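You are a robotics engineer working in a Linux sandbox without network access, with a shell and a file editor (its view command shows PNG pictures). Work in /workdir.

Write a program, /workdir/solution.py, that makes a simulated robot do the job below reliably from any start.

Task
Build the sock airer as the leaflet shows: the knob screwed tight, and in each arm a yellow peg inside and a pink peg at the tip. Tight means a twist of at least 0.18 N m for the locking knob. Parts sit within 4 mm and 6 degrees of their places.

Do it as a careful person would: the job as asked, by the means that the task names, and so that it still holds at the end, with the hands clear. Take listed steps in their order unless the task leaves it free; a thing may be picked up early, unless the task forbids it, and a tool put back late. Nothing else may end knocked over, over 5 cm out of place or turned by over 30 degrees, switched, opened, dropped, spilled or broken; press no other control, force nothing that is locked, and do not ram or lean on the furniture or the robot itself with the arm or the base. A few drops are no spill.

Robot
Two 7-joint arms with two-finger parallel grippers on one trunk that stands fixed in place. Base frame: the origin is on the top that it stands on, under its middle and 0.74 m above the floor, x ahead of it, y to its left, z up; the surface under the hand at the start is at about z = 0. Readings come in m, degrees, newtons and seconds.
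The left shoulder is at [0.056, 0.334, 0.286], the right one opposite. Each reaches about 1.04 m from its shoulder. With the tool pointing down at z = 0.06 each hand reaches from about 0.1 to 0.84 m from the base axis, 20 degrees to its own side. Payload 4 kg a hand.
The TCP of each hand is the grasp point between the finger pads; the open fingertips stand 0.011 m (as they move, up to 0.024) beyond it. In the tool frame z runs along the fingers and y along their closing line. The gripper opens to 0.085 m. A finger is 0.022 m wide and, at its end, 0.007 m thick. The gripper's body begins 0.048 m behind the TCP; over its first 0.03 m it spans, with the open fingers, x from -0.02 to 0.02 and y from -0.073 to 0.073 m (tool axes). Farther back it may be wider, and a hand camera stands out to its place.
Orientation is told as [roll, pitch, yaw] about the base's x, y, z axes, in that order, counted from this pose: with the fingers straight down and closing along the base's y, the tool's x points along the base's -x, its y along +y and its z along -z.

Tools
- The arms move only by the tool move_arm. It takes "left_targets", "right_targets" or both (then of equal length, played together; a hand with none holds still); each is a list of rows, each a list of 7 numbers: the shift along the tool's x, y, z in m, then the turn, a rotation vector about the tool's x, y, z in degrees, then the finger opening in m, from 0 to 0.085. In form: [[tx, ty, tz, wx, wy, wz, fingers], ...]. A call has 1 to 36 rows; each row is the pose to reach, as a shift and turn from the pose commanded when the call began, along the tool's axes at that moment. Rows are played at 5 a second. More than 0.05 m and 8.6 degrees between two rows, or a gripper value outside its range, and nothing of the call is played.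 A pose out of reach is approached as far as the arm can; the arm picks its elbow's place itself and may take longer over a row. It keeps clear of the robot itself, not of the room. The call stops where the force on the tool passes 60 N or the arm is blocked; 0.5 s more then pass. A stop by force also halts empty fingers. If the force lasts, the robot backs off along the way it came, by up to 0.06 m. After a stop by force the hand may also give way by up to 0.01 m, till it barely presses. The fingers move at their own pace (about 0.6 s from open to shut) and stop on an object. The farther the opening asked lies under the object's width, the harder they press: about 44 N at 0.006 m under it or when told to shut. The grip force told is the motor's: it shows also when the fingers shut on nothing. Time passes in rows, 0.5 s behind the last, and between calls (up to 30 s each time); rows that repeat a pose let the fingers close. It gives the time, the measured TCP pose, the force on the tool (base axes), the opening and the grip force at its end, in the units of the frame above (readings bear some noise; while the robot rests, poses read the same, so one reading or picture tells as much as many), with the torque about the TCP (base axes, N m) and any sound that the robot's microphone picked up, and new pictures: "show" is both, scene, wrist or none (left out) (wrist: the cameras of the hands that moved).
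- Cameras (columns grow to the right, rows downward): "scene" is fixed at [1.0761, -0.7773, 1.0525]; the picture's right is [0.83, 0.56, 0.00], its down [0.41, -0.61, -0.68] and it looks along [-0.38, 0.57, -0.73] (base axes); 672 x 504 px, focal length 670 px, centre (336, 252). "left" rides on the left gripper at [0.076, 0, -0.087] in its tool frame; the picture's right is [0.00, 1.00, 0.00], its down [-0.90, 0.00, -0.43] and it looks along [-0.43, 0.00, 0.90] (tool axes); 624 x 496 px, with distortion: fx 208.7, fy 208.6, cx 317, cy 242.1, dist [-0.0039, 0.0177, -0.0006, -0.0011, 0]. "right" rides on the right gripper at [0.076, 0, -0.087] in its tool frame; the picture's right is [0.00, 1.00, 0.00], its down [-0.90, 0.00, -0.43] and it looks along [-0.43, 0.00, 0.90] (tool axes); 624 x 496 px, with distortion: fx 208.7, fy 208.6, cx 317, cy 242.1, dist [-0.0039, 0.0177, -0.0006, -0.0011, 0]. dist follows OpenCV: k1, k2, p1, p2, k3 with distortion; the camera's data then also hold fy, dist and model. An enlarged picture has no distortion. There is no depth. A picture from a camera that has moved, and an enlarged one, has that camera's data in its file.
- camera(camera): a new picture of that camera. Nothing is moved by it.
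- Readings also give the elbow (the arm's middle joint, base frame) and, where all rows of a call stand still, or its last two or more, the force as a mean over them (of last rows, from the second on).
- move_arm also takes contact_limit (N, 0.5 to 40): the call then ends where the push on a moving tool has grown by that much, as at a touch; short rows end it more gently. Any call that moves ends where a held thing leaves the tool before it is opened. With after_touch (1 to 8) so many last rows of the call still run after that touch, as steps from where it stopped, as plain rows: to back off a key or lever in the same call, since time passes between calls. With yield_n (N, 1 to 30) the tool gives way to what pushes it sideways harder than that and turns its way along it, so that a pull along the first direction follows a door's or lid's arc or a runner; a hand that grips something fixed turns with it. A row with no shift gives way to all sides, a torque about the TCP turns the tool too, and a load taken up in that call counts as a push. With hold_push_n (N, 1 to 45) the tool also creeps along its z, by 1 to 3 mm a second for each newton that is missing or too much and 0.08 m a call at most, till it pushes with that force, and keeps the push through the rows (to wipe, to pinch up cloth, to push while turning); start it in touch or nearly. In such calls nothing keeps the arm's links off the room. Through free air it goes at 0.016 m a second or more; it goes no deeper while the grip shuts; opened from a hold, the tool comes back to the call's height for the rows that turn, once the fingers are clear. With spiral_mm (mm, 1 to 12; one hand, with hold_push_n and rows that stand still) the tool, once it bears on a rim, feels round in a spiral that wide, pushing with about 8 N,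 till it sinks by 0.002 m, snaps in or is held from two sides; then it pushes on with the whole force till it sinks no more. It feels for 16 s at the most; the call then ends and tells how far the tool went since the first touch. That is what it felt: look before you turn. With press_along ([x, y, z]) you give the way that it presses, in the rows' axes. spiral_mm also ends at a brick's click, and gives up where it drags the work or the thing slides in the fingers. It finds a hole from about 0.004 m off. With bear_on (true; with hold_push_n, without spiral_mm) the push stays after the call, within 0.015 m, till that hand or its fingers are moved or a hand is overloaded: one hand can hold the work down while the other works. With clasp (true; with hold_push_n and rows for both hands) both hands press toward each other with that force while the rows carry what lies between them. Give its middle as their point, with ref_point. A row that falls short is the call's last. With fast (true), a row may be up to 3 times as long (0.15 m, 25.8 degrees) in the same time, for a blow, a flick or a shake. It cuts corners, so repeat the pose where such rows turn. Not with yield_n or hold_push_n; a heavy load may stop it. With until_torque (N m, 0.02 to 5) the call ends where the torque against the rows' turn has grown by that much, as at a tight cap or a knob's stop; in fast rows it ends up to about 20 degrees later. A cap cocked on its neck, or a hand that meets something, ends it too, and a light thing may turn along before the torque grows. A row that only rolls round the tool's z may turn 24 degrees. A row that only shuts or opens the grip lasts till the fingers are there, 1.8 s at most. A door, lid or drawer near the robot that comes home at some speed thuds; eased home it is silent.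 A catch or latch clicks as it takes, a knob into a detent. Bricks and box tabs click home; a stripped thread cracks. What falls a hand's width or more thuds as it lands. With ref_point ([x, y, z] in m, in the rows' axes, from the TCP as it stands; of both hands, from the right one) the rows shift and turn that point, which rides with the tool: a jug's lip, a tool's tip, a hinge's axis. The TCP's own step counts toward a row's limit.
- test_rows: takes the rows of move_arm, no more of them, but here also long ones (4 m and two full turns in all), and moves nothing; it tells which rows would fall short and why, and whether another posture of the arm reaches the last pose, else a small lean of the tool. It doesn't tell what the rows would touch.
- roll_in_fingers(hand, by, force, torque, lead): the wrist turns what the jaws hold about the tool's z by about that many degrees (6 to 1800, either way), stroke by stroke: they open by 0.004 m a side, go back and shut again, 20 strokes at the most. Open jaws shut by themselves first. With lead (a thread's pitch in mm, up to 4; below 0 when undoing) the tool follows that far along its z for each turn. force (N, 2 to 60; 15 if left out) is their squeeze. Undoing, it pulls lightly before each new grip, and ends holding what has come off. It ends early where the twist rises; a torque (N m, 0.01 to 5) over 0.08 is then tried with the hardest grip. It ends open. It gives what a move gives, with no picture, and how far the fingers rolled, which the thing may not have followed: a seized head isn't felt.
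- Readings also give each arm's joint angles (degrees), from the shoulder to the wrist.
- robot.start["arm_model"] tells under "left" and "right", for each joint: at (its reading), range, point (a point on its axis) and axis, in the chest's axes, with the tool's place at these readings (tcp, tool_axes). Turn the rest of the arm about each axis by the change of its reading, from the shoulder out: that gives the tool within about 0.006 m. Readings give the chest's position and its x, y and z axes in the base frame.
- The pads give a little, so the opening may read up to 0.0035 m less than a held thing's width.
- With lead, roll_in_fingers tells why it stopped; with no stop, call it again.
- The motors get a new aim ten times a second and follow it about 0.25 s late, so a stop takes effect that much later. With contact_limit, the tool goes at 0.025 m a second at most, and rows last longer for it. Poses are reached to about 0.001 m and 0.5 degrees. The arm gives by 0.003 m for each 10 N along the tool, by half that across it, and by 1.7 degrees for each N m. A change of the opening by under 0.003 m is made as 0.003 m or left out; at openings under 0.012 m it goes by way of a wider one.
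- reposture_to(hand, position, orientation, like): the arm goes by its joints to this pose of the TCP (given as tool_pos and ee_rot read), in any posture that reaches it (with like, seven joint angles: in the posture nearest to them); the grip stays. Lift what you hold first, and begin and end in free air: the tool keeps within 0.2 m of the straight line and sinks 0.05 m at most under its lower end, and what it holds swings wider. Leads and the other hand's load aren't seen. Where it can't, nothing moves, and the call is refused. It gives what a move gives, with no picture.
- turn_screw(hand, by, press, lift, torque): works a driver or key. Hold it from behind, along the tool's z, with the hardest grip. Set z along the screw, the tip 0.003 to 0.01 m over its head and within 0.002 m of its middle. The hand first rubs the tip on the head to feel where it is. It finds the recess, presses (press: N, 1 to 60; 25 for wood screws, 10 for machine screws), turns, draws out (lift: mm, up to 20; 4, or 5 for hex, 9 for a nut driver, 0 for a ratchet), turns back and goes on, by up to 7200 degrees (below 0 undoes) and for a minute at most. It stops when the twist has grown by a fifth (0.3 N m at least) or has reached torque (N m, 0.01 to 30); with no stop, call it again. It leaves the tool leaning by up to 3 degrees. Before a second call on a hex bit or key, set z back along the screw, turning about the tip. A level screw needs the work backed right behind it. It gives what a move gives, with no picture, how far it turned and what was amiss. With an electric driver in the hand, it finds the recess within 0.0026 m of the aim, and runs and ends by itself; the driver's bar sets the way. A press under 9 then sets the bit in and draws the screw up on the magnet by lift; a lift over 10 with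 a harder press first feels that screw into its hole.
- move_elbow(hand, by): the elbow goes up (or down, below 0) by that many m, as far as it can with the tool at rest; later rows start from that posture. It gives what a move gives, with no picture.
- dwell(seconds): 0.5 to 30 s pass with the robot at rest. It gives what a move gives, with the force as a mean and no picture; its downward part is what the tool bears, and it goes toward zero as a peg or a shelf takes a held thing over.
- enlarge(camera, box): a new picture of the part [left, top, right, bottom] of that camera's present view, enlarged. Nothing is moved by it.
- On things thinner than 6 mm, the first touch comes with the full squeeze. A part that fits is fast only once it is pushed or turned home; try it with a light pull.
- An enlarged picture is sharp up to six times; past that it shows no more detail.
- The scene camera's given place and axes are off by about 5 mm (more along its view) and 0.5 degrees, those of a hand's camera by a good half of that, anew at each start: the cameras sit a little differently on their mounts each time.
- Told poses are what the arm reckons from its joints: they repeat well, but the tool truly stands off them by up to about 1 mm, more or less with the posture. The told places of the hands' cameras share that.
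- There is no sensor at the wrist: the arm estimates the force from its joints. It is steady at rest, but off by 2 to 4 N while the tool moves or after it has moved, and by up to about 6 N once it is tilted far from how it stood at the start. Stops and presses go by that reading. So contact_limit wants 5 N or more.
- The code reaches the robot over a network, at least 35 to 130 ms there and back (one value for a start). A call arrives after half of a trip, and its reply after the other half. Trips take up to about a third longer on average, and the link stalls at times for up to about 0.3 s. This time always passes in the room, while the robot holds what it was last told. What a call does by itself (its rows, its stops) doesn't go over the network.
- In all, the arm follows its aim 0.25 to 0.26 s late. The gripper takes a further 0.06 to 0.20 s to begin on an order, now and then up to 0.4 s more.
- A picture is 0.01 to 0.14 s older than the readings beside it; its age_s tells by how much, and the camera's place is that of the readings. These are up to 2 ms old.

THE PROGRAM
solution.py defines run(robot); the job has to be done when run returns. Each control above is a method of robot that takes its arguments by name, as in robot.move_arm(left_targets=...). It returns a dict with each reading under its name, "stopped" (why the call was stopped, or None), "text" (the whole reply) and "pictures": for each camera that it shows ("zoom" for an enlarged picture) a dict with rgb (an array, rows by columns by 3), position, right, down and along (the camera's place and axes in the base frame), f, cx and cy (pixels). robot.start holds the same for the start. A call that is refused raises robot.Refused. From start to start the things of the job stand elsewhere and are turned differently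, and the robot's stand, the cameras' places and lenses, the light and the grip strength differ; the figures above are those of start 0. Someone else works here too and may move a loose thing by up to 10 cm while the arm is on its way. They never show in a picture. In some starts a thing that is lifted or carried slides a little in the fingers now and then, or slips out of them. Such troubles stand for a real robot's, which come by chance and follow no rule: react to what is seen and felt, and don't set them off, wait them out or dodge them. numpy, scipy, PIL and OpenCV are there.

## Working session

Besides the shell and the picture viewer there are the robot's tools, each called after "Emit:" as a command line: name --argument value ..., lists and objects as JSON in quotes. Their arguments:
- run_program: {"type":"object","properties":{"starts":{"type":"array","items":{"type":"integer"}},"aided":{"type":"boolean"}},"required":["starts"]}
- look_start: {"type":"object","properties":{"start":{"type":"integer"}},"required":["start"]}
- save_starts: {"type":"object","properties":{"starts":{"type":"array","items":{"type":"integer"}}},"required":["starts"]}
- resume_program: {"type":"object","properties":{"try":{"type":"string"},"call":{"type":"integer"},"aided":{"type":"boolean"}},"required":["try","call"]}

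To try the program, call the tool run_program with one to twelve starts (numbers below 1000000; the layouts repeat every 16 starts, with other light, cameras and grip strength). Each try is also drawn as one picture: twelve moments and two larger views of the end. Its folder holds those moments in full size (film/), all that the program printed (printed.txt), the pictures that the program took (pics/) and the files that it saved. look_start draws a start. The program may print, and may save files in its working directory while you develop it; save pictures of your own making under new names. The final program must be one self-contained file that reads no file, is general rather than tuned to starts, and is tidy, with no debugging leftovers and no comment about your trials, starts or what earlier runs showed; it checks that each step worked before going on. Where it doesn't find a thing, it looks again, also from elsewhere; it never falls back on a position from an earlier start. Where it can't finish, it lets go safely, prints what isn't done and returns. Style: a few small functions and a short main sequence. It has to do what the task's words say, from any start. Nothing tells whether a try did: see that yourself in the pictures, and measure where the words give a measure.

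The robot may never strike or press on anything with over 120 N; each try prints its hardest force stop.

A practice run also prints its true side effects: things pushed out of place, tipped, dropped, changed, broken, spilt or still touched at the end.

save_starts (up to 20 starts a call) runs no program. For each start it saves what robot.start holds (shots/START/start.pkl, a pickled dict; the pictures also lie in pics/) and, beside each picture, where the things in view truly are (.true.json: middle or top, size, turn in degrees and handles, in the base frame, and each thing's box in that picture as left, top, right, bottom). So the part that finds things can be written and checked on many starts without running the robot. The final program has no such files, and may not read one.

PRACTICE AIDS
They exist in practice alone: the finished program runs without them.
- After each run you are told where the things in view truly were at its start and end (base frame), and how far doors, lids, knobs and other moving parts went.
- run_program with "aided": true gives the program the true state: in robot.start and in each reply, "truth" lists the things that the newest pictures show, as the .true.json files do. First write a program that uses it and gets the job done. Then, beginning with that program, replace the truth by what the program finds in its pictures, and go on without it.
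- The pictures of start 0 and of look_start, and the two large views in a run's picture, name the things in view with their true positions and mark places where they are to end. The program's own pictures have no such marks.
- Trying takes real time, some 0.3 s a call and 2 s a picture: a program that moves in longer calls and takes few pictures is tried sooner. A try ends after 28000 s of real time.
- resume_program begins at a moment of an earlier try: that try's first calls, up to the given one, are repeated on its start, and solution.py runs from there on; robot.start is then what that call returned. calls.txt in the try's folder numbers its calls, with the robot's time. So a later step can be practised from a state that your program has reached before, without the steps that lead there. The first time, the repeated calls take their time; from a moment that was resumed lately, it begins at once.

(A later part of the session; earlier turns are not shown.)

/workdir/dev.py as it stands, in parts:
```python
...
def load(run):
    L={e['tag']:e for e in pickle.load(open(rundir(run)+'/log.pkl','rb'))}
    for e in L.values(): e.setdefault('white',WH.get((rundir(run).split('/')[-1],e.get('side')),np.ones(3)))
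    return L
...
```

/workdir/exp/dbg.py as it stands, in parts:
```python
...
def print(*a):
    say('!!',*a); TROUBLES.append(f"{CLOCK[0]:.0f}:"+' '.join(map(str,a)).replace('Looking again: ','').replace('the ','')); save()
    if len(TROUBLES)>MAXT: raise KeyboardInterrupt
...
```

Emit:
run_program --starts '[155,156,157,158,159,160,161,162]'

```text
start 155: the program ran to its end; ended at 1200 s after 801 calls; force stops 0; side effects: none; picture: runs/033_start155/film.png
truly, at the start (base frame, m): airer stand middle [0.52, -0.084, 0.077], turned -84.0 degrees; airer hub middle [0.445, 0.145, 0.017], turned 90.0 degrees; airer arm middle [0.628, -0.403, 0.023], turned 96.0 degrees; yellow sock peg middle [0.615, 0.129, 0.029], turned 90.0 degrees; pink sock peg middle [0.615, 0.173, 0.029], turned 90.0 degrees; airer arm middle [0.557, -0.312, 0.008], turned -19.0 degrees; yellow sock peg middle [0.615, 0.217, 0.029], turned 90.0 degrees; pink sock peg middle [0.615, 0.261, 0.029], turned 90.0 degrees; airer arm middle [0.542, -0.442, 0.023], turned -70.0 degrees; yellow sock peg middle [0.57, 0.173, 0.029], turned 90.0 degrees; pink sock peg middle [0.57, 0.129, 0.029], turned 90.0 degrees; airer arm middle [0.49, -0.418, 0.023], turned 96.0 degrees; yellow sock peg middle [0.57, 0.261, 0.029], turned 90.0 degrees; pink sock peg middle [0.57, 0.217, 0.029], turned 90.0 degrees; airer arm middle [0.445, -0.422, 0.023], turned 96.0 degrees; yellow sock peg middle [0.489, 0.026, 0.005], turned 176.0 degrees
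truly, at the end (base frame, m): airer stand middle [0.52, -0.084, 0.077], turned -85.0 degrees; airer hub middle [0.519, -0.084, 0.118], turned -25.0 degrees; airer arm middle [0.513, -0.011, 0.125], turned 95.0 degrees; yellow sock peg middle [0.454, -0.052, 0.132], turned -26.0 degrees; pink sock peg middle [0.529, -0.199, 0.132], turned 94.0 degrees; airer arm middle [0.46, -0.127, 0.125], turned -145.0 degrees; yellow sock peg middle [0.513, -0.012, 0.132], turned -84.0 degrees; pink sock peg middle [0.426, -0.151, 0.132], turned -145.0 degrees; airer arm middle [0.526, -0.157, 0.125], turned -85.0 degrees; yellow sock peg middle [0.58, -0.042, 0.132], turned -145.0 degrees; pink sock peg middle [0.624, -0.133, 0.132], turned 155.0 degrees; airer arm middle [0.454, -0.052, 0.125], turned 154.0 degrees; yellow sock peg middle [0.46, -0.127, 0.132], turned 35.0 degrees; pink sock peg middle [0.416, -0.034, 0.132], turned 154.0 degrees; airer arm middle [0.586, -0.115, 0.125], turned -25.0 degrees; yellow sock peg middle [0.526, -0.157, 0.132], turned 93.0 degrees
The airer is built.

start 156: the program ran to its end; ended at 1283 s after 863 calls; force stops 0; side effects: none; picture: runs/033_start156/film.png
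truly, at the start (base frame, m): airer stand middle [0.505, -0.126, 0.077], turned 137.0 degrees; airer hub middle [0.452, 0.119, 0.017], turned -126.0 degrees; airer arm middle [0.636, -0.363, 0.023], turned 99.0 degrees; yellow sock peg middle [0.615, 0.129, 0.029], turned 90.0 degrees; pink sock peg middle [0.615, 0.173, 0.029], turned 90.0 degrees; airer arm middle [0.591, -0.37, 0.023], turned 99.0 degrees; yellow sock peg middle [0.615, 0.217, 0.029], turned 90.0 degrees; pink sock peg middle [0.607, 0.372, 0.024], turned -70.0 degrees; airer arm middle [0.546, -0.377, 0.023], turned 99.0 degrees; yellow sock peg middle [0.57, 0.173, 0.029], turned 90.0 degrees; pink sock peg middle [0.57, 0.129, 0.029], turned 90.0 degrees; airer arm middle [0.502, -0.254, 0.01], turned 4.0 degrees; yellow sock peg middle [0.556, 0.369, 0.024], turned -77.0 degrees; pink sock peg middle [0.57, 0.217, 0.029], turned 90.0 degrees; airer arm middle [0.455, -0.392, 0.023], turned 99.0 degrees; yellow sock peg middle [0.523, 0.096, 0.028], turned 121.0 degrees
truly, at the end (base frame, m): airer stand middle [0.555, -0.079, 0.077], turned 138.0 degrees; airer hub middle [0.555, -0.078, 0.118], turned -103.0 degrees; airer arm middle [0.608, -0.129, 0.125], turned -44.0 degrees; yellow sock peg middle [0.539, -0.15, 0.132], turned -102.0 degrees; pink sock peg middle [0.581, 0.034, 0.133], turned 79.0 degrees; airer arm middle [0.502, -0.027, 0.125], turned 136.0 degrees; yellow sock peg middle [0.624, -0.056, 0.132], turned 19.0 degrees; pink sock peg middle [0.473, 0.002, 0.132], turned 135.0 degrees; airer arm middle [0.538, -0.15, 0.125], turned -103.0 degrees; yellow sock peg middle [0.502, -0.027, 0.133], turned 137.0 degrees; pink sock peg middle [0.638, -0.158, 0.132],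 turned 139.0 degrees; airer arm middle [0.484, -0.098, 0.125], turned -165.0 degrees; yellow sock peg middle [0.571, -0.007, 0.133], turned -103.0 degrees; pink sock peg middle [0.529, -0.191, 0.132], turned -102.0 degrees; airer arm middle [0.571, -0.007, 0.126], turned 77.0 degrees; yellow sock peg middle [0.608, -0.129, 0.132], turned -45.0 degrees
Looking again: the stand is not where it was.
Looking again: the yellow peg and its seat are not seen as they should be.
The airer is built.

start 157: the program ran to its end; ended at 1134 s after 789 calls; force stops 0; side effects: none; picture: runs/033_start157/film.png
truly, at the start (base frame, m): airer stand middle [0.409, -0.019, 0.077], turned 15.0 degrees; airer hub middle [0.147, 0.392, 0.013], turned 161.0 degrees; airer arm middle [0.741, -0.129, 0.022], turned -58.0 degrees; yellow sock peg middle [0.344, 0.243, 0.029], turned 135.0 degrees; pink sock peg middle [0.312, 0.274, 0.029], turned 135.0 degrees; airer arm middle [0.661, -0.014, 0.01], turned 30.0 degrees; yellow sock peg middle [0.281, 0.306, 0.029], turned 135.0 degrees; pink sock peg middle [0.25, 0.337, 0.029], turned 135.0 degrees; airer arm middle [0.662, -0.168, 0.023], turned 130.0 degrees; yellow sock peg middle [0.281, 0.243, 0.029], turned 135.0 degrees; pink sock peg middle [0.378, 0.156, 0.024], turned -167.0 degrees; airer arm middle [0.627, -0.198, 0.023], turned 130.0 degrees; yellow sock peg middle [0.218, 0.305, 0.029], turned 135.0 degrees; pink sock peg middle [0.25, 0.274, 0.029], turned 135.0 degrees; airer arm middle [0.592, -0.228, 0.023], turned 130.0 degrees; yellow sock peg middle [0.305, 0.093, 0.024], turned -172.0 degrees
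truly, at the end (base frame, m): airer stand middle [0.409, -0.019, 0.077], turned 15.0 degrees; airer hub middle [0.409, -0.019, 0.118], turned 14.0 degrees; airer arm middle [0.391, -0.09, 0.125], turned -104.0 degrees; yellow sock peg middle [0.48, 0.0, 0.132], turned 14.0 degrees; pink sock peg middle [0.441, 0.092, 0.132], turned 74.0 degrees; airer arm middle [0.339, -0.038, 0.125], turned -165.0 degrees; yellow sock peg middle [0.429, 0.052, 0.133], turned 74.0 degrees; pink sock peg middle [0.33, 0.063, 0.132], turned 132.0 degrees; airer arm middle [0.359, 0.034, 0.126], turned 134.0 degrees; yellow sock peg middle [0.391, -0.089, 0.133], turned -106.0 degrees; pink sock peg middle [0.381, -0.13, 0.132], turned -105.0 degrees; airer arm middle [0.461, -0.071, 0.125], turned -45.0 degrees; yellow sock peg middle [0.359, 0.033, 0.132], turned 135.0 degrees; pink sock peg middle [0.49, -0.1, 0.132], turned -45.0 degrees; airer arm middle [0.481, 0.0, 0.125], turned 14.0 degrees; yellow sock peg middle [0.339, -0.038, 0.132], turned -165.0 degrees
The airer is built.

start 158: the program ran to its end; ended at 1264 s after 868 calls; force stops 0; side effects: none; picture: runs/033_start158/film.png
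truly, at the start (base frame, m): airer stand middle [0.478, 0.037, 0.077], turned 107.0 degrees; airer hub middle [0.156, 0.4, 0.013], turned -153.0 degrees; airer arm middle [0.751, -0.132, 0.023], turned 133.0 degrees; yellow sock peg middle [0.373, 0.187, 0.024], turned 80.0 degrees; pink sock peg middle [0.312, 0.274, 0.029], turned 135.0 degrees; airer arm middle [0.718, -0.164, 0.023], turned 133.0 degrees; yellow sock peg middle [0.281, 0.306, 0.029], turned 135.0 degrees; pink sock peg middle [0.25, 0.337, 0.029], turned 135.0 degrees; airer arm middle [0.684, -0.195, 0.023], turned 133.0 degrees; yellow sock peg middle [0.281, 0.243, 0.029], turned 135.0 degrees; pink sock peg middle [0.334, 0.15, 0.024], turned 119.0 degrees; airer arm middle [0.65, -0.226, 0.023], turned 133.0 degrees; yellow sock peg middle [0.218, 0.305, 0.029], turned 135.0 degrees; pink sock peg middle [0.25, 0.274, 0.029], turned 135.0 degrees; airer arm middle [0.617, -0.258, 0.023], turned 133.0 degrees; yellow sock peg middle [0.27, 0.143, 0.028], turned 101.0 degrees
truly, at the end (base frame, m): airer stand middle [0.478, 0.038, 0.077], turned 107.0 degrees; airer hub middle [0.478, 0.038, 0.118], turned 47.0 degrees; airer arm middle [0.427, -0.015, 0.125], turned -134.0 degrees; yellow sock peg middle [0.499, -0.032, 0.132], turned -73.0 degrees; pink sock peg middle [0.444, 0.148, 0.132], turned -73.0 degrees; airer arm middle [0.406, 0.053, 0.125], turned 169.0 degrees; yellow sock peg middle [0.427, -0.015, 0.133], turned 46.0 degrees; pink sock peg middle [0.557, 0.122, 0.132], turned 48.0 degrees; airer arm middle [0.456, 0.108, 0.125], turned 107.0 degrees; yellow sock peg middle [0.549, 0.021, 0.133], turned -14.0 degrees; pink sock peg middle [0.59, 0.011, 0.132],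 turned 166.0 degrees; airer arm middle [0.55, 0.021, 0.125], turned -13.0 degrees; yellow sock peg middle [0.456, 0.108, 0.132], turned 107.0 degrees; pink sock peg middle [0.512, -0.072, 0.132], turned -73.0 degrees; airer arm middle [0.5, -0.032, 0.125], turned -73.0 degrees; yellow sock peg middle [0.528, 0.091, 0.132], turned 46.0 degrees
The airer is built.

start 159: the program ran to its end; ended at 4341 s after 1958 calls; force stops 0; side effects: none; picture: runs/033_start159/film.png
truly, at the start (base frame, m): airer stand middle [0.457, -0.045, 0.077], turned -16.0 degrees; airer hub middle [0.449, 0.121, 0.017], turned 111.0 degrees; airer arm middle [0.635, -0.353, 0.023], turned 103.0 degrees; yellow sock peg middle [0.615, 0.129, 0.029], turned 90.0 degrees; pink sock peg middle [0.615, 0.173, 0.029], turned 90.0 degrees; airer arm middle [0.601, -0.387, 0.023], turned -80.0 degrees; yellow sock peg middle [0.615, 0.217, 0.029], turned 90.0 degrees; pink sock peg middle [0.607, 0.355, 0.024], turned -39.0 degrees; airer arm middle [0.546, -0.373, 0.023], turned 103.0 degrees; yellow sock peg middle [0.57, 0.173, 0.029], turned 90.0 degrees; pink sock peg middle [0.57, 0.129, 0.029], turned 90.0 degrees; airer arm middle [0.501, -0.383, 0.023], turned 103.0 degrees; yellow sock peg middle [0.548, 0.322, 0.024], turned 24.0 degrees; pink sock peg middle [0.57, 0.217, 0.029], turned 90.0 degrees; airer arm middle [0.456, -0.393, 0.023], turned 103.0 degrees; yellow sock peg middle [0.525, 0.129, 0.029], turned 90.0 degrees
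truly, at the end (base frame, m): airer stand middle [0.46, -0.053, 0.077], turned -44.0 degrees; airer hub middle [0.46, -0.052, 0.118], turned -45.0 degrees; airer arm middle [0.408, -0.001, 0.125], turned 135.0 degrees; yellow sock peg middle [0.615, 0.129, 0.029], turned 90.0 degrees; pink sock peg middle [0.615, 0.173, 0.029], turned 90.0 degrees; airer arm middle [0.389, -0.072, 0.125], turned -165.0 degrees; yellow sock peg middle [0.615, 0.217, 0.029], turned 90.0 degrees; pink sock peg middle [0.607, 0.355, 0.024], turned -39.0 degrees; airer arm middle [0.441, -0.124, 0.125], turned -105.0 degrees; yellow sock peg middle [0.57, 0.173, 0.029], turned 90.0 degrees; pink sock peg middle [0.57, 0.129, 0.029], turned 90.0 degrees; airer arm middle [0.479, 0.019, 0.125], turned 75.0 degrees; yellow sock peg middle [0.548, 0.322, 0.024], turned 24.0 degrees; pink sock peg middle [0.57, 0.217, 0.029], turned 90.0 degrees; airer arm middle [0.513, -0.104, 0.125], turned -45.0 degrees; yellow sock peg middle [0.525, 0.129, 0.029], turned 90.0 degrees
Looking again: the fingers did not get the part.
Looking again: the arm is not in its seat.
Looking again: no arm is in sight.
Looking again: the arm is not where it was.
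Looking again: there is no room to grip the arm.
Looking again: no arm is in sight.
Looking again: no arm is in sight.
Looking again: there is no room to grip the arm.
Looking again: the left hand found no way to its goal.
Looking again: there is no room to grip the arm.
Looking again: there is no room to grip the arm.
Not done: arm (1 of 6), yellow peg (6 of 6), pink peg (6 of 6)

start 160: the program ran to its end; ended at 1458 s after 945 calls; force stops 0; side effects: none; picture: runs/033_start160/film.png
truly, at the start (base frame, m): airer stand middle [0.565, -0.019, 0.077], turned -172.0 degrees; airer hub middle [0.445, 0.195, 0.017], turned 90.0 degrees; airer arm middle [0.621, -0.416, 0.017], turned 169.0 degrees; yellow sock peg middle [0.613, 0.097, 0.024], turned 153.0 degrees; pink sock peg middle [0.615, 0.223, 0.029], turned 90.0 degrees; airer arm middle [0.591, -0.337, 0.023], turned 96.0 degrees; yellow sock peg middle [0.615, 0.267, 0.029], turned 90.0 degrees; pink sock peg middle [0.615, 0.311, 0.029], turned 90.0 degrees; airer arm middle [0.545, -0.345, 0.023], turned 96.0 degrees; yellow sock peg middle [0.57, 0.223, 0.029], turned 90.0 degrees; pink sock peg middle [0.541, 0.118, 0.024], turned -131.0 degrees; airer arm middle [0.5, -0.371, 0.023], turned 87.0 degrees; yellow sock peg middle [0.57, 0.311, 0.029], turned 90.0 degrees; pink sock peg middle [0.57, 0.267, 0.029], turned 90.0 degrees; airer arm middle [0.454, -0.354, 0.023], turned 96.0 degrees; yellow sock peg middle [0.525, 0.179, 0.029], turned 90.0 degrees
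truly, at the end (base frame, m): airer stand middle [0.565, -0.02, 0.077], turned -171.0 degrees; airer hub middle [0.564, -0.02, 0.118], turned 10.0 degrees; airer arm middle [0.492, -0.032, 0.125], turned -170.0 degrees; yellow sock peg middle [0.637, -0.007, 0.132], turned -171.0 degrees; pink sock peg middle [0.451, -0.039, 0.132], turned 10.0 degrees; airer arm middle [0.612, -0.076, 0.125], turned -50.0 degrees; yellow sock peg middle [0.517, 0.037, 0.133], turned 131.0 degrees; pink sock peg middle [0.526, -0.129, 0.132], turned 69.0 degrees; airer arm middle [0.517, 0.037, 0.125], turned 130.0 degrees; yellow sock peg middle [0.59, 0.049, 0.132], turned -110.0 degrees; pink sock peg middle [0.678, 0.001, 0.133], turned 9.0 degrees; airer arm middle [0.539, -0.089, 0.125], turned -110.0 degrees; yellow sock peg middle [0.54, -0.089, 0.133], turned 70.0 degrees; pink sock peg middle [0.605, 0.088, 0.132], turned -110.0 degrees; airer arm middle [0.637, -0.007, 0.125], turned 10.0 degrees; yellow sock peg middle [0.612, -0.076, 0.132], turned -49.0 degrees
Looking again: the arm and its seat are not seen as they should be.
Looking again: the arm and its seat are not seen as they should be.
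Looking again: the arm and its seat are not seen as they should be.
The airer is built.

start 161: the program ran to its end; ended at 1089 s after 797 calls; force stops 0; side effects: none; picture: runs/033_start161/film.png
truly, at the start (base frame, m): airer stand middle [0.499, -0.08, 0.077], turned 110.0 degrees; airer hub middle [0.404, 0.17, 0.017], turned 92.0 degrees; airer arm middle [0.591, -0.428, 0.008], turned -99.0 degrees; yellow sock peg middle [0.557, 0.096, 0.024], turned -137.0 degrees; pink sock peg middle [0.565, 0.223, 0.029], turned 90.0 degrees; airer arm middle [0.541, -0.33, 0.023], turned 90.0 degrees; yellow sock peg middle [0.565, 0.267, 0.029], turned 90.0 degrees; pink sock peg middle [0.565, 0.311, 0.029], turned 90.0 degrees; airer arm middle [0.495, -0.33, 0.023], turned 90.0 degrees; yellow sock peg middle [0.52, 0.223, 0.029], turned 90.0 degrees; pink sock peg middle [0.417, 0.099, 0.024], turned -114.0 degrees; airer arm middle [0.449, -0.33, 0.023], turned 90.0 degrees; yellow sock peg middle [0.52, 0.311, 0.029], turned 90.0 degrees; pink sock peg middle [0.52, 0.267, 0.029], turned 90.0 degrees; airer arm middle [0.403, -0.33, 0.023], turned 90.0 degrees; yellow sock peg middle [0.502, 0.123, 0.019], turned -74.0 degrees
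truly, at the end (base frame, m): airer stand middle [0.499, -0.08, 0.077], turned 110.0 degrees; airer hub middle [0.499, -0.08, 0.118], turned -9.0 degrees; airer arm middle [0.453, -0.137, 0.125], turned -128.0 degrees; yellow sock peg middle [0.525, -0.149, 0.133], turned 111.0 degrees; pink sock peg middle [0.573, 0.008, 0.132], turned -130.0 degrees; airer arm middle [0.525, -0.149, 0.125], turned -69.0 degrees; yellow sock peg middle [0.473, -0.011, 0.133], turned 111.0 degrees; pink sock peg middle [0.613, -0.099, 0.132], turned 170.0 degrees; airer arm middle [0.426, -0.067, 0.125], turned 170.0 degrees; yellow sock peg middle [0.546, -0.024, 0.132], turned -130.0 degrees; pink sock peg middle [0.539, -0.187, 0.132], turned 111.0 degrees; airer arm middle [0.473, -0.011, 0.125], turned 111.0 degrees; yellow sock peg middle [0.427, -0.067, 0.132], turned 170.0 degrees; pink sock peg middle [0.458, 0.028, 0.133], turned 111.0 degrees; airer arm middle [0.571, -0.092, 0.125], turned -10.0 degrees; yellow sock peg middle [0.571, -0.092, 0.132], turned -9.0 degrees
The airer is built.

start 162: the program ran to its end; ended at 1227 s after 808 calls; force stops 0; side effects: none; picture: runs/033_start162/film.png
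truly, at the start (base frame, m): airer stand middle [0.582, -0.103, 0.077], turned -117.0 degrees; airer hub middle [0.445, 0.145, 0.017], turned 90.0 degrees; airer arm middle [0.656, -0.304, 0.02], turned -107.0 degrees; yellow sock peg middle [0.615, 0.129, 0.029], turned 90.0 degrees; pink sock peg middle [0.615, 0.173, 0.029], turned 90.0 degrees; airer arm middle [0.615, -0.44, 0.02], turned 82.0 degrees; yellow sock peg middle [0.615, 0.217, 0.029], turned 90.0 degrees; pink sock peg middle [0.575, 0.373, 0.024], turned 160.0 degrees; airer arm middle [0.553, -0.385, 0.023], turned 90.0 degrees; yellow sock peg middle [0.57, 0.173, 0.029], turned 90.0 degrees; pink sock peg middle [0.57, 0.129, 0.029], turned 90.0 degrees; airer arm middle [0.507, -0.385, 0.023], turned 90.0 degrees; yellow sock peg middle [0.57, 0.261, 0.029], turned 90.0 degrees; pink sock peg middle [0.57, 0.217, 0.029], turned 90.0 degrees; airer arm middle [0.461, -0.385, 0.023], turned 90.0 degrees; yellow sock peg middle [0.525, 0.129, 0.029], turned 90.0 degrees
truly, at the end (base frame, m): airer stand middle [0.579, -0.105, 0.077], turned -116.0 degrees; airer hub middle [0.579, -0.105, 0.118], turned -177.0 degrees; airer arm middle [0.653, -0.101, 0.125], turned 3.0 degrees; yellow sock peg middle [0.613, -0.04, 0.132], turned -116.0 degrees; pink sock peg middle [0.526, -0.207, 0.132], turned 62.0 degrees; airer arm middle [0.506, -0.109, 0.125], turned -176.0 degrees; yellow sock peg middle [0.619, -0.166, 0.132], turned 124.0 degrees; pink sock peg middle [0.632, -0.002, 0.132], turned 63.0 degrees; airer arm middle [0.545, -0.17, 0.125], turned -117.0 degrees; yellow sock peg middle [0.539, -0.044, 0.133], turned -56.0 degrees; pink sock peg middle [0.516, -0.009, 0.132],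 turned 125.0 degrees; airer arm middle [0.539, -0.043, 0.125], turned 124.0 degrees; yellow sock peg middle [0.506, -0.109, 0.133], turned 3.0 degrees; pink sock peg middle [0.694, -0.099, 0.132], turned 4.0 degrees; airer arm middle [0.613, -0.039, 0.125], turned 63.0 degrees; yellow sock peg middle [0.653, -0.101, 0.132], turned -178.0 degrees
The airer is built.
```

View /workdir/runs/033_start159/film.png

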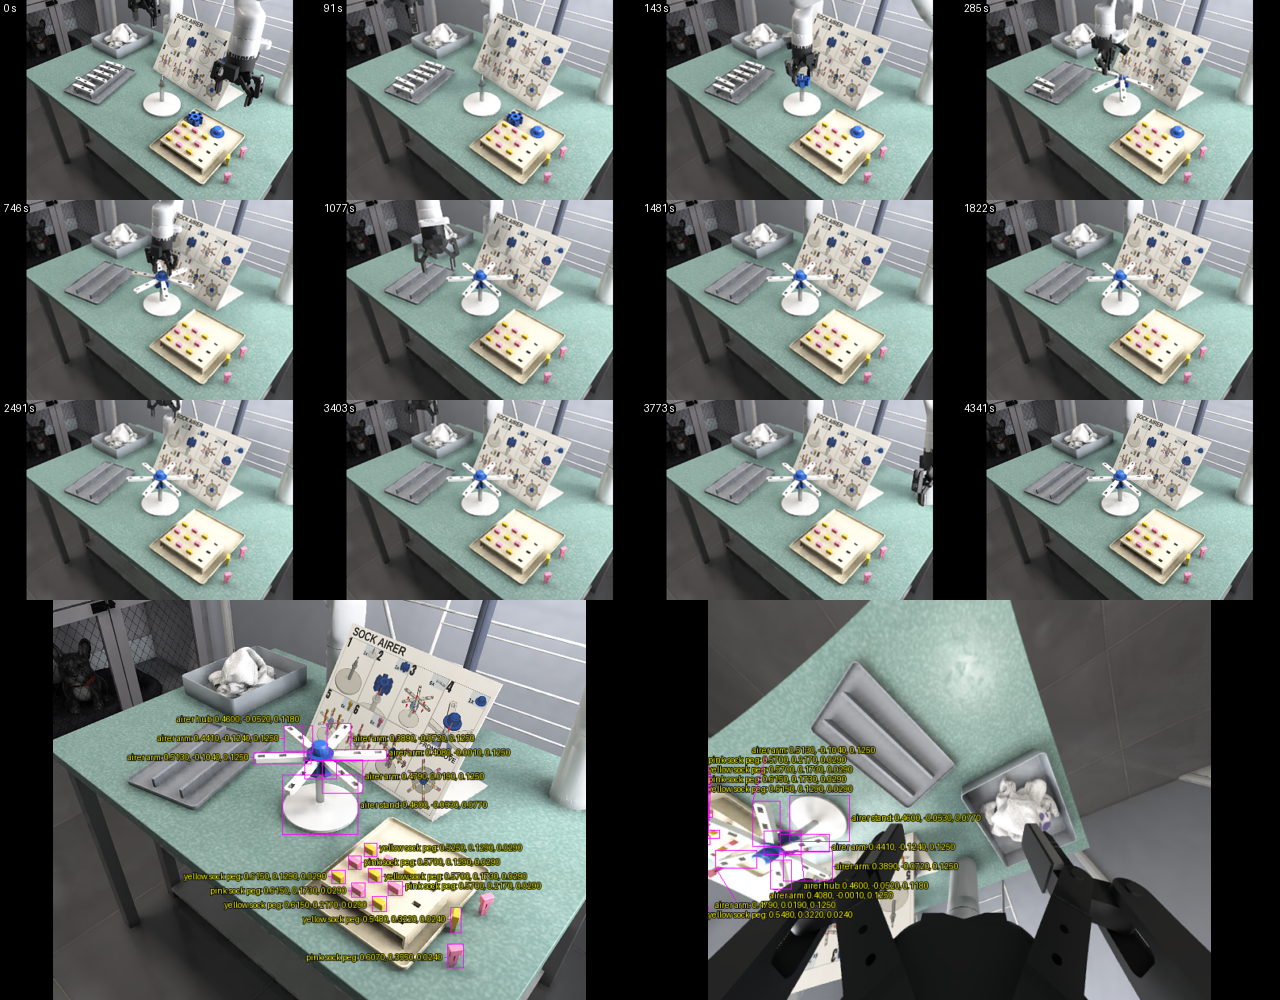

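```bash
cd /workdir && ls runs/033_start159 runs/033_start159/film; ls runs/033_start159/pics | wc -l; grep -n "roll_in" runs/033_start159/calls.txt; ls runs/033_start159/pics | sed -n 1,12p; cat mont.py
```

```text
runs/033_start159:
calls.txt
film
film.png
pics
printed.txt
solution.py

runs/033_start159/film:
00_0s.png
01_91s.png
02_143s.png
03_285s.png
04_746s.png
05_1077s.png
06_1481s.png
07_1822s.png
08_2491s.png
09_3403s.png
10_3773s.png
11_4341s.png
2742
299:299 451.1 s roll_in_fingers
300:300 510.3 s roll_in_fingers
301:301 576.3 s roll_in_fingers
316:316 616.0 s roll_in_fingers
347:347 690.3 s roll_in_fingers
361:361 745.5 s roll_in_fingers
388:388 803.1 s roll_in_fingers
401:401 845.5 s roll_in_fingers
430:430 917.3 s roll_in_fingers
000_left.json
000_left.png
000_right.json
000_right.png
000_scene.json
000_scene.png
005_zoom.json
005_zoom.png
007_zoom.json
007_zoom.png
010_zoom.json
010_zoom.png
import sys,cv2,numpy as np
# usage: mont.py out cols scale files...
out,cols,sc=sys.argv[1],int(sys.argv[2]),float(sys.argv[3])
ims=[]
for f in sys.argv[4:]:
    im=cv2.imread(f); im=cv2.resize(im,None,fx=sc,fy=sc,interpolation=cv2.INTER_AREA if sc<1 else cv2.INTER_CUBIC)
    cv2.putText(im,f.split('/')[-1][:-4],(4,14),0,0.45,(0,0,255),1); ims.append(im)
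H=max(i.shape[0] for i in ims);W=max(i.shape[1] for i in ims)
rows=(len(ims)+cols-1)//cols
M=np.zeros((rows*H,cols*W,3),np.uint8)
for k,i in enumerate(ims): M[k//cols*H:k//cols*H+i.shape[0],k%cols*W:k%cols*W+i.shape[1]]=i
cv2.imwrite(out,M)
```

```bash
cd /workdir && cat runs/033_start159/pics/005_zoom.json | head -c 600; echo; sed -n 296,470p runs/033_start159/calls.txt | grep -n -E "enlarge|roll_in" | awk -F: '{print $2}' | tr '\n' ';'; echo; python3 - <<'EOF'
import glob,json
calls=[l.split() for l in open('runs/033_start159/calls.txt')]
en=[c for c in calls if c[-1]=='enlarge']
z=sorted(glob.glob('runs/033_start159/pics/*_zoom.json'),key=lambda f:int(f.split('/')[-1].split('_')[0]))
print(len(en),len(z))
for c,f in zip(en,z):
    if 285<int(c[0])<480:
        j=json.load(open(f)); print(c[0],c[1],f.split('/')[-1],[round(x,3) for x in j['position']],round(j['f']))
EOF
```

```text
{"position": [0.5564, 0.3303, 0.4465], "right": [0.0013, -1.0, 0.0018], "down": [-0.9028, -0.0004, 0.43], "along": [-0.43, -0.0022, -0.9028], "f": 214.4, "cx": 314.8, "cy": 242.4, "age_s": 0.054}
298 387.6 s enlarge;299 451.1 s roll_in_fingers;300 510.3 s roll_in_fingers;301 576.3 s roll_in_fingers;304 578.2 s enlarge;308 587.2 s enlarge;310 589.1 s enlarge;316 616.0 s roll_in_fingers;327 637.3 s enlarge;329 639.5 s enlarge;331 641.8 s enlarge;334 648.5 s enlarge;336 650.6 s enlarge;338 652.9 s enlarge;341 665.0 s enlarge;347 690.3 s roll_in_fingers;349 693.8 s enlarge;355 718.3 s enlarge;357 720.7 s enlarge;361 745.5 s roll_in_fingers;382 779.0 s enlarge;388 803.1 s roll_in_fingers;390 808.1 s enlarge;393 816.8 s enlarge;395 818.5 s enlarge;401 845.5 s roll_in_fingers;424 880.3 s enlarge;430 917.3 s roll_in_fingers;432 919.1 s enlarge;434 920.4 s enlarge;436 923.0 s enlarge;438 931.5 s enlarge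;439 931.9 s enlarge;441 939.4 s enlarge;442 939.8 s enlarge;446 950.3 s enlarge;448 953.2 s enlarge;450 955.5 s enlarge;453 961.4 s enlarge;455 963.6 s enlarge;457 965.9 s enlarge;459 972.8 s enlarge;460 972.9 s enlarge;461 973.3 s enlarge;462 975.4 s enlarge;463 977.6 s enlarge;464 979.9 s enlarge;465 982.3 s enlarge;466 985.0 s enlarge;467 988.1 s enlarge;468 990.9 s enlarge;469 994.0 s enlarge;470 997.2 s enlarge;
1368 1368
288 375.1 325_zoom.json [0.517, 0.242, 0.222] 685
290 381.1 327_zoom.json [0.431, -0.083, 0.296] 685
291 381.4 328_zoom.json [0.431, -0.083, 0.296] 1009
298 387.6 335_zoom.json [0.403, -0.098, 0.268] 685
304 578.2 344_zoom.json [0.476, -0.116, 0.322] 941
308 587.2 348_zoom.json [0.502, -0.069, 0.384] 446
310 589.1 350_zoom.json [0.511, -0.099, 0.321] 1014
327 637.3 368_zoom.json [0.556, 0.331, 0.446] 214
329 639.5 370_zoom.json [0.466, 0.045, 0.444] 214
331 641.8 372_zoom.json [0.471, 0.041, 0.471] 214
334 648.5 375_zoom.json [0.557, -0.33, 0.446] 214
336 650.6 378_zoom.json [0.466, -0.045, 0.447] 214
338 652.9 380_zoom.json [0.472, -0.041, 0.47] 214
341 665.0 383_zoom.json [0.533, -0.023, 0.318] 979
349 693.8 392_zoom.json [0.452, 0.031, 0.289] 828
355 718.3 398_zoom.json [0.499, -0.072, 0.385] 448
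357 720.7 400_zoom.json [0.511, -0.097, 0.32] 1005
382 779.0 426_zoom.json [0.511, 0.01, 0.319] 979
390 808.1 435_zoom.json [0.512, 0.008, 0.32] 977
393 816.8 438_zoom.json [0.498, -0.071, 0.384] 446
395 818.5 440_zoom.json [0.53, -0.066, 0.32] 1015
424 880.3 470_zoom.json [0.477, -0.117, 0.32] 1001
432 919.1 479_zoom.json [0.481, -0.126, 0.32] 1009
434 920.4 481_zoom.json [0.456, -0.095, 0.385] 446
436 923.0 483_zoom.json [0.478, -0.171, 0.291] 638
438 931.5 485_zoom.json [0.361, -0.05, 0.292] 960
439 931.9 486_zoom.json [0.361, -0.051, 0.292] 784
441 939.4 488_zoom.json [0.538, -0.155, 0.291] 957
442 939.8 489_zoom.json [0.539, -0.155, 0.29] 576
446 950.3 493_zoom.json [0.555, 0.332, 0.446] 214
448 953.2 495_zoom.json [0.467, 0.045, 0.446] 214
450 955.5 497_zoom.json [0.471, 0.04, 0.47] 214
453 961.4 500_zoom.json [0.556, -0.331, 0.447] 214
455 963.6 502_zoom.json [0.467, -0.045, 0.447] 214
457 965.9 505_zoom.json [0.472, -0.042, 0.471] 214
459 972.8 507_zoom.json [0.477, -0.401, 0.37] 214
460 972.9 508_zoom.json [0.477, -0.401, 0.37] 543
461 973.3 509_zoom.json [0.477, -0.401, 0.369] 1112
462 975.4 510_zoom.json [0.477, -0.401, 0.369] 1162
463 977.6 511_zoom.json [0.477, -0.401, 0.369] 1079
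464 979.9 512_zoom.json [0.477, -0.401, 0.369] 1066
465 982.3 513_zoom.json [0.477, -0.401, 0.369] 1075
466 985.0 514_zoom.json [0.477, -0.401, 0.369] 1036
467 988.1 515_zoom.json [0.477, -0.401, 0.369] 1050
468 990.9 516_zoom.json [0.477, -0.401, 0.369] 1068
469 994.0 517_zoom.json [0.477, -0.401, 0.369] 1102
470 997.2 518_zoom.json [0.477, -0.401, 0.369] 1059
473 1007.4 521_zoom.json [0.483, 0.169, 0.374] 214
474 1007.5 522_zoom.json [0.483, 0.169, 0.374] 532
475 1008.0 523_zoom.json [0.483, 0.169, 0.374] 1249
476 1008.3 524_zoom.json [0.483, 0.169, 0.374] 1251
477 1008.6 525_zoom.json [0.483, 0.169, 0.374] 1251
478 1008.9 526_zoom.json [0.483, 0.169, 0.374] 1252
479 1009.3 527_zoom.json [0.483, 0.169, 0.374] 1250
```

```bash
cd /workdir && P=runs/033_start159/pics && python3 mont.py tmp/a.png 4 0.55 $P/32{7,8}_zoom.png $P/344_zoom.png $P/348_zoom.png $P/350_zoom.png $P/383_zoom.png $P/398_zoom.png $P/438_zoom.png $P/470_zoom.png $P/479_zoom.png $P/481_zoom.png $P/483_zoom.png $P/485_zoom.png $P/486_zoom.png $P/488_zoom.png $P/489_zoom.png; sed -n 314,328p runs/033_start159/calls.txt | tr '\n' ';'
```

```text
314 593.3 s move_arm;315 594.6 s move_arm;316 616.0 s roll_in_fingers;317 617.4 s move_arm;318 618.5 s move_arm;319 620.3 s move_arm;320 621.1 s move_arm;321 623.0 s move_arm;322 624.0 s move_arm;323 627.4 s move_arm;324 633.1 s move_arm;325 634.6 s reposture_to;326 637.2 s move_arm;327 637.3 s enlarge;328 639.5 s move_arm;
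```

View /workdir/tmp/a.png

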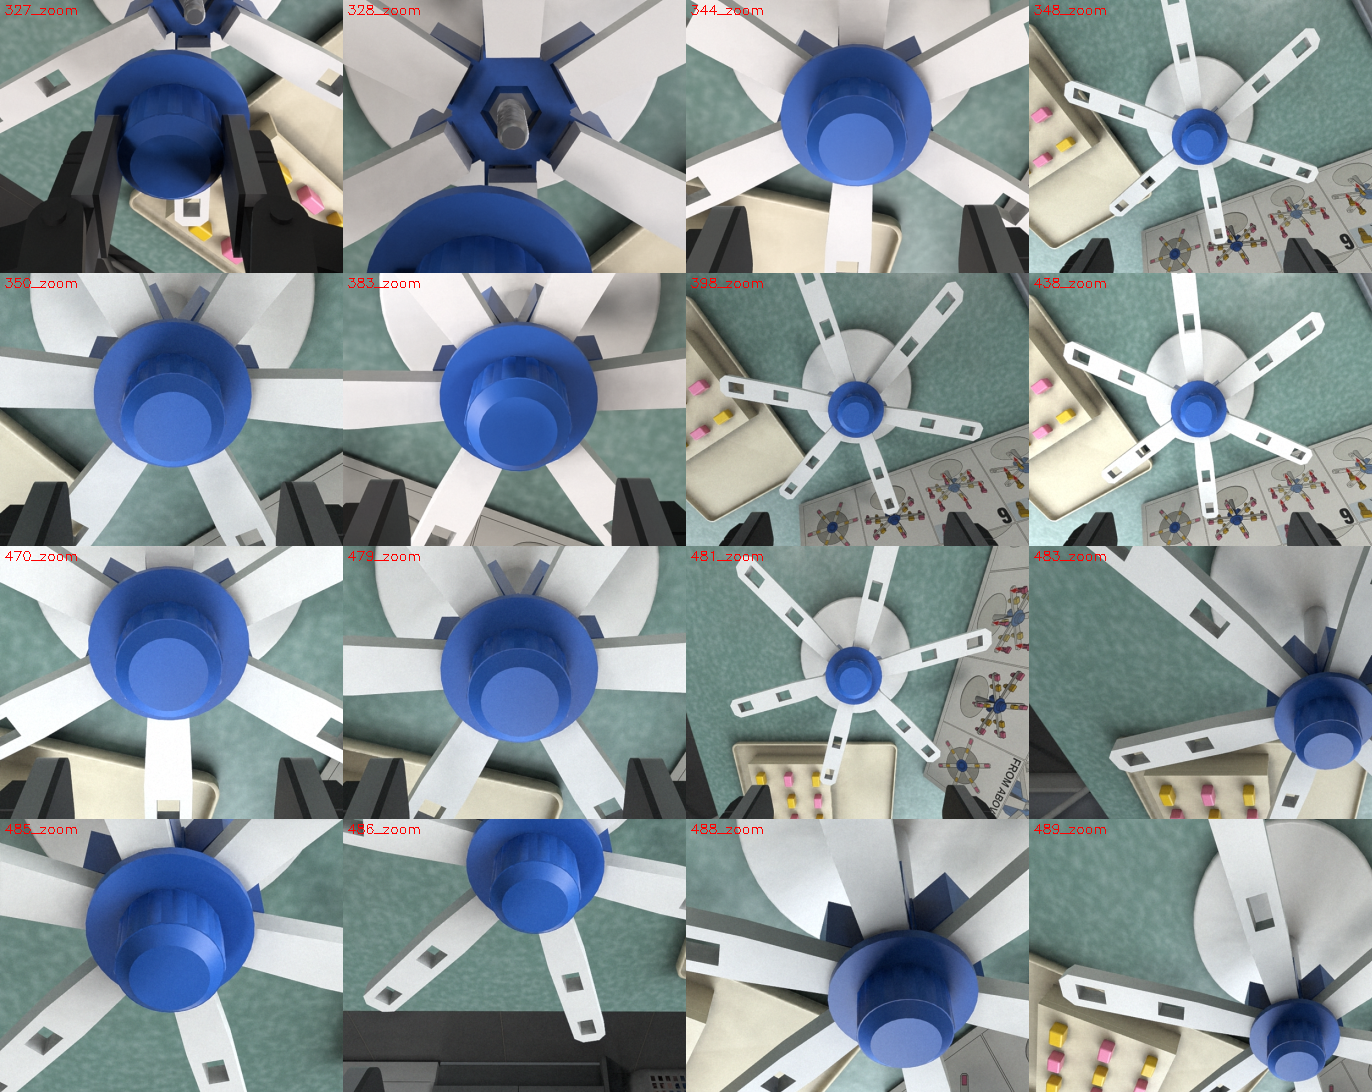

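```bash
cd /workdir && cat > exp/knob_base.py <<'EOF'
import numpy as np
def state(robot):
    r=robot.camera(camera='scene'); tr=r['truth']; th=tr if isinstance(tr,list) else tr['things']
    return [(t['name'][6:9],t['yaw']%60) for t in th if t['name'].startswith('airer')][:3]
def knob_hand(robot):
    return min(('left','right'),key=lambda s:robot.start[s+'_tool_pos'][2])
def roll(robot,**k):
    side=knob_hand(robot); r=robot.roll_in_fingers(hand=side,**k)
    print(k.get('torque'),k['by'],'t',r['time'],'rolled',r.get('fingers rolled'),(r['stopped'] or '')[-40:],state(robot))
    return r
EOF
cat exp/knob_base.py - > solution.py <<'EOF'
def run(robot):
    print(state(robot))
    for _ in range(2):
        if roll(robot,by=1800,lead=1.25,force=15,torque=0.16)['stopped']: break
    for t in (0.16,0.2,0.2,0.24,0.24,0.28,0.28,0.32,0.32,0.36,0.36,0.4):
        roll(robot,by=90,lead=1.25,force=15,torque=t)
EOF
```

```text
(no output)
```

Emit:
resume_program --try "033_start159" --call 300 --aided true

```text
start 159: the program ran to its end; ended at 720 s after 27 calls; force stops 0; side effects: none; picture: runs/034_start159/film.png
truly, at the start (base frame, m): airer stand middle [0.457, -0.045, 0.077], turned -16.0 degrees; airer hub middle [0.449, 0.121, 0.017], turned 111.0 degrees; airer arm middle [0.635, -0.353, 0.023], turned 103.0 degrees; yellow sock peg middle [0.615, 0.129, 0.029], turned 90.0 degrees; pink sock peg middle [0.615, 0.173, 0.029], turned 90.0 degrees; airer arm middle [0.601, -0.387, 0.023], turned -80.0 degrees; yellow sock peg middle [0.615, 0.217, 0.029], turned 90.0 degrees; pink sock peg middle [0.607, 0.355, 0.024], turned -39.0 degrees; airer arm middle [0.546, -0.373, 0.023], turned 103.0 degrees; yellow sock peg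 middle [0.57, 0.173, 0.029], turned 90.0 degrees; pink sock peg middle [0.57, 0.129, 0.029], turned 90.0 degrees; airer arm middle [0.501, -0.383, 0.023], turned 103.0 degrees; yellow sock peg middle [0.548, 0.322, 0.024], turned 24.0 degrees; pink sock peg middle [0.57, 0.217, 0.029], turned 90.0 degrees; airer arm middle [0.456, -0.393, 0.023], turned 103.0 degrees; yellow sock peg middle [0.525, 0.129, 0.029], turned 90.0 degrees
truly, at the end (base frame, m): airer stand middle [0.457, -0.045, 0.077], turned -16.0 degrees; airer hub middle [0.457, -0.045, 0.118], turned -12.0 degrees; airer arm middle [0.385, -0.029, 0.125], turned 168.0 degrees; yellow sock peg middle [0.615, 0.129, 0.029], turned 90.0 degrees; pink sock peg middle [0.615, 0.173, 0.029], turned 90.0 degrees; airer arm middle [0.408, -0.1, 0.125], turned -132.0 degrees; yellow sock peg middle [0.615, 0.217, 0.029], turned 90.0 degrees; pink sock peg middle [0.607, 0.355, 0.024], turned -39.0 degrees; airer arm middle [0.48, -0.115, 0.125], turned -72.0 degrees; yellow sock peg middle [0.57, 0.173, 0.029], turned 90.0 degrees; pink sock peg middle [0.57, 0.129, 0.029], turned 90.0 degrees; airer arm middle [0.434, 0.025, 0.125], turned 108.0 degrees; yellow sock peg middle [0.548, 0.322, 0.024], turned 24.0 degrees; pink sock peg middle [0.57, 0.217, 0.029], turned 90.0 degrees; airer arm middle [0.529, -0.061, 0.125], turned -12.0 degrees; yellow sock peg middle [0.525, 0.129, 0.029], turned 90.0 degrees
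[('sta', 44.0), ('hub', 45.0), ('arm', 45.0)]
0.16 1800 t 576.0 rolled 604.0 t the wrist rose to the torque asked for [('sta', 44.0), ('hub', 48.0), ('arm', 48.0)]
0.16 90 t 588.6 rolled 1.0 t the wrist rose to the torque asked for [('sta', 44.0), ('hub', 48.0), ('arm', 48.0)]
0.2 90 t 600.5 rolled 2.0 t the wrist rose to the torque asked for [('sta', 44.0), ('hub', 48.0), ('arm', 48.0)]
0.2 90 t 612.4 rolled 2.0 t the wrist rose to the torque asked for [('sta', 44.0), ('hub', 48.0), ('arm', 48.0)]
0.24 90 t 624.3 rolled 2.0 t the wrist rose to the torque asked for [('sta', 44.0), ('hub', 48.0), ('arm', 48.0)]
0.24 90 t 636.2 rolled 1.0 t the wrist rose to the torque asked for [('sta', 44.0), ('hub', 48.0), ('arm', 48.0)]
0.28 90 t 648.4 rolled 1.0 t the wrist rose to the torque asked for [('sta', 44.0), ('hub', 48.0), ('arm', 48.0)]
0.28 90 t 660.2 rolled 0.0 t the wrist rose to the torque asked for [('sta', 44.0), ('hub', 48.0), ('arm', 48.0)]
0.32 90 t 672.4 rolled 1.0 t the wrist rose to the torque asked for [('sta', 44.0), ('hub', 48.0), ('arm', 48.0)]
0.32 90 t 684.2 rolled 0.0 t the wrist rose to the torque asked for [('sta', 44.0), ('hub', 48.0), ('arm', 48.0)]
0.36 90 t 696.1 rolled 1.0 t the wrist rose to the torque asked for [('sta', 44.0), ('hub', 48.0), ('arm', 48.0)]
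0.36 90 t 707.9 rolled 1.0 t the wrist rose to the torque asked for [('sta', 44.0), ('hub', 48.0), ('arm', 48.0)]
0.4 90 t 719.5 rolled 1.0 t the wrist rose to the torque asked for [('sta', 44.0), ('hub', 48.0), ('arm', 48.0)]
```

```bash
cd /workdir && cat exp/knob_base.py - > solution.py <<'EOF'
def quiet(robot,**k):
    r=robot.roll_in_fingers(hand=knob_hand(robot),**k); s=dict(state(robot)[:2]); return r,s.get('sta'),s.get('hub')
def run(robot):
    rng=np.random.default_rng(1)
    r,s,h=quiet(robot,by=1800,lead=1.25,force=15,torque=0.26); print('first',r.get('fingers rolled'),s,h)
    for i in range(21):
        ask,force=[(0.38,15),(0.26,15),(0.26,8)][i%3]; by=-int(rng.uniform(150,330))
        r0,s0,h0=quiet(robot,by=by,lead=-1.25,force=40)
        r,s1,h1=quiet(robot,by=1800,lead=1.25,force=force,torque=ask)
        print(ask,force,'undo',by,r0.get('fingers rolled'),(r0['stopped'] or '')[-25:],'->',s0,h0,'| do',r.get('fingers rolled'),round(r['time']-r0['time']),(r['stopped'] or '')[-25:].replace('e to the torque asked for','ok'),'->',s1,h1)
EOF
```

```text
(no output)
```

Emit:
resume_program --try "033_start159" --call 300 --aided true

```text
start 159: the program ran to its end; ended at 1616 s after 86 calls; force stops 0; side effects: none; picture: runs/035_start159/film.png
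truly, at the start (base frame, m): airer stand middle [0.457, -0.045, 0.077], turned -16.0 degrees; airer hub middle [0.449, 0.121, 0.017], turned 111.0 degrees; airer arm middle [0.635, -0.353, 0.023], turned 103.0 degrees; yellow sock peg middle [0.615, 0.129, 0.029], turned 90.0 degrees; pink sock peg middle [0.615, 0.173, 0.029], turned 90.0 degrees; airer arm middle [0.601, -0.387, 0.023], turned -80.0 degrees; yellow sock peg middle [0.615, 0.217, 0.029], turned 90.0 degrees; pink sock peg middle [0.607, 0.355, 0.024], turned -39.0 degrees; airer arm middle [0.546, -0.373, 0.023], turned 103.0 degrees; yellow sock peg middle [0.57, 0.173, 0.029], turned 90.0 degrees; pink sock peg middle [0.57, 0.129, 0.029], turned 90.0 degrees; airer arm middle [0.501, -0.383, 0.023], turned 103.0 degrees; yellow sock peg middle [0.548, 0.322, 0.024], turned 24.0 degrees; pink sock peg middle [0.57, 0.217, 0.029], turned 90.0 degrees; airer arm middle [0.456, -0.393, 0.023], turned 103.0 degrees; yellow sock peg middle [0.525, 0.129, 0.029], turned 90.0 degrees
truly, at the end (base frame, m): airer stand middle [0.457, -0.044, 0.077], turned -28.0 degrees; airer hub middle [0.457, -0.044, 0.118], turned -24.0 degrees; airer arm middle [0.39, -0.013, 0.125], turned 156.0 degrees; yellow sock peg middle [0.615, 0.129, 0.029], turned 90.0 degrees; pink sock peg middle [0.615, 0.173, 0.029], turned 90.0 degrees; airer arm middle [0.397, -0.087, 0.125], turned -144.0 degrees; yellow sock peg middle [0.615, 0.217, 0.029], turned 90.0 degrees; pink sock peg middle [0.607, 0.355, 0.024], turned -39.0 degrees; airer arm middle [0.465, -0.117, 0.125], turned -84.0 degrees; yellow sock peg middle [0.57, 0.173, 0.029], turned 90.0 degrees; pink sock peg middle [0.57, 0.129, 0.029], turned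 90.0 degrees; airer arm middle [0.449, 0.03, 0.125], turned 96.0 degrees; yellow sock peg middle [0.548, 0.322, 0.024], turned 24.0 degrees; pink sock peg middle [0.57, 0.217, 0.029], turned 90.0 degrees; airer arm middle [0.524, -0.074, 0.125], turned -24.0 degrees; yellow sock peg middle [0.525, 0.129, 0.029], turned 90.0 degrees
first 604.0 44.0 42.0
0.38 15 undo -242 -242.0  -> 44.0 48.0 | do 242.0 28 ok -> 44.0 42.0
0.26 15 undo -321 -321.0  -> 44.0 47.0 | do 313.0 29 ok -> 44.0 47.0
0.26 8 undo -175 -175.0  -> 44.0 50.0 | do 179.0 18 ok -> 44.0 50.0
0.38 15 undo -320 -320.0  -> 44.0 50.0 | do 323.0 30 ok -> 44.0 49.0
0.26 15 undo -206 -206.0  -> 44.0 50.0 | do 171.0 18 ok -> 44.0 49.0
0.26 8 undo -226 -226.0  -> 44.0 50.0 | do 198.0 20 ok -> 44.0 49.0
0.38 15 undo -298 -298.0  -> 44.0 49.0 | do 271.0 31 ok -> 44.0 48.0
0.26 15 undo -223 -223.0  -> 45.0 48.0 | do 179.0 19 ok -> 44.0 48.0
0.26 8 undo -248 -248.0  -> 45.0 48.0 | do 215.0 18 ok -> 45.0 42.0
0.38 15 undo -154 -154.0  -> 45.0 51.0 | do 145.0 17 ok -> 41.0 37.0
0.26 15 undo -285 -285.0  -> 41.0 44.0 | do 243.0 20 ok -> 41.0 43.0
0.26 8 undo -246 -246.0  -> 41.0 47.0 | do 223.0 18 ok -> 41.0 42.0
0.38 15 undo -209 -209.0  -> 41.0 47.0 | do 222.0 19 ok -> 41.0 46.0
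0.26 15 undo -291 -291.0  -> 41.0 46.0 | do 272.0 28 ok -> 41.0 46.0
0.26 8 undo -204 -204.0  -> 41.0 46.0 | do 197.0 18 ok -> 41.0 46.0
0.38 15 undo -231 -231.0  -> 41.0 46.0 | do 210.0 18 ok -> 33.0 29.0
0.26 15 undo -174 -174.0  -> 33.0 39.0 | do 145.0 26 ok -> 33.0 38.0
0.26 8 undo -222 -221.0  -> 33.0 38.0 | do 197.0 18 ok -> 33.0 38.0
0.38 15 undo -186 -186.0  -> 33.0 38.0 | do 175.0 18 ok -> 32.0 36.0
0.26 15 undo -197 -197.0  -> 32.0 36.0 | do 154.0 18 ok -> 32.0 36.0
0.26 8 undo -285 -285.0  -> 32.0 36.0 | do 259.0 20 ok -> 32.0 36.0
```

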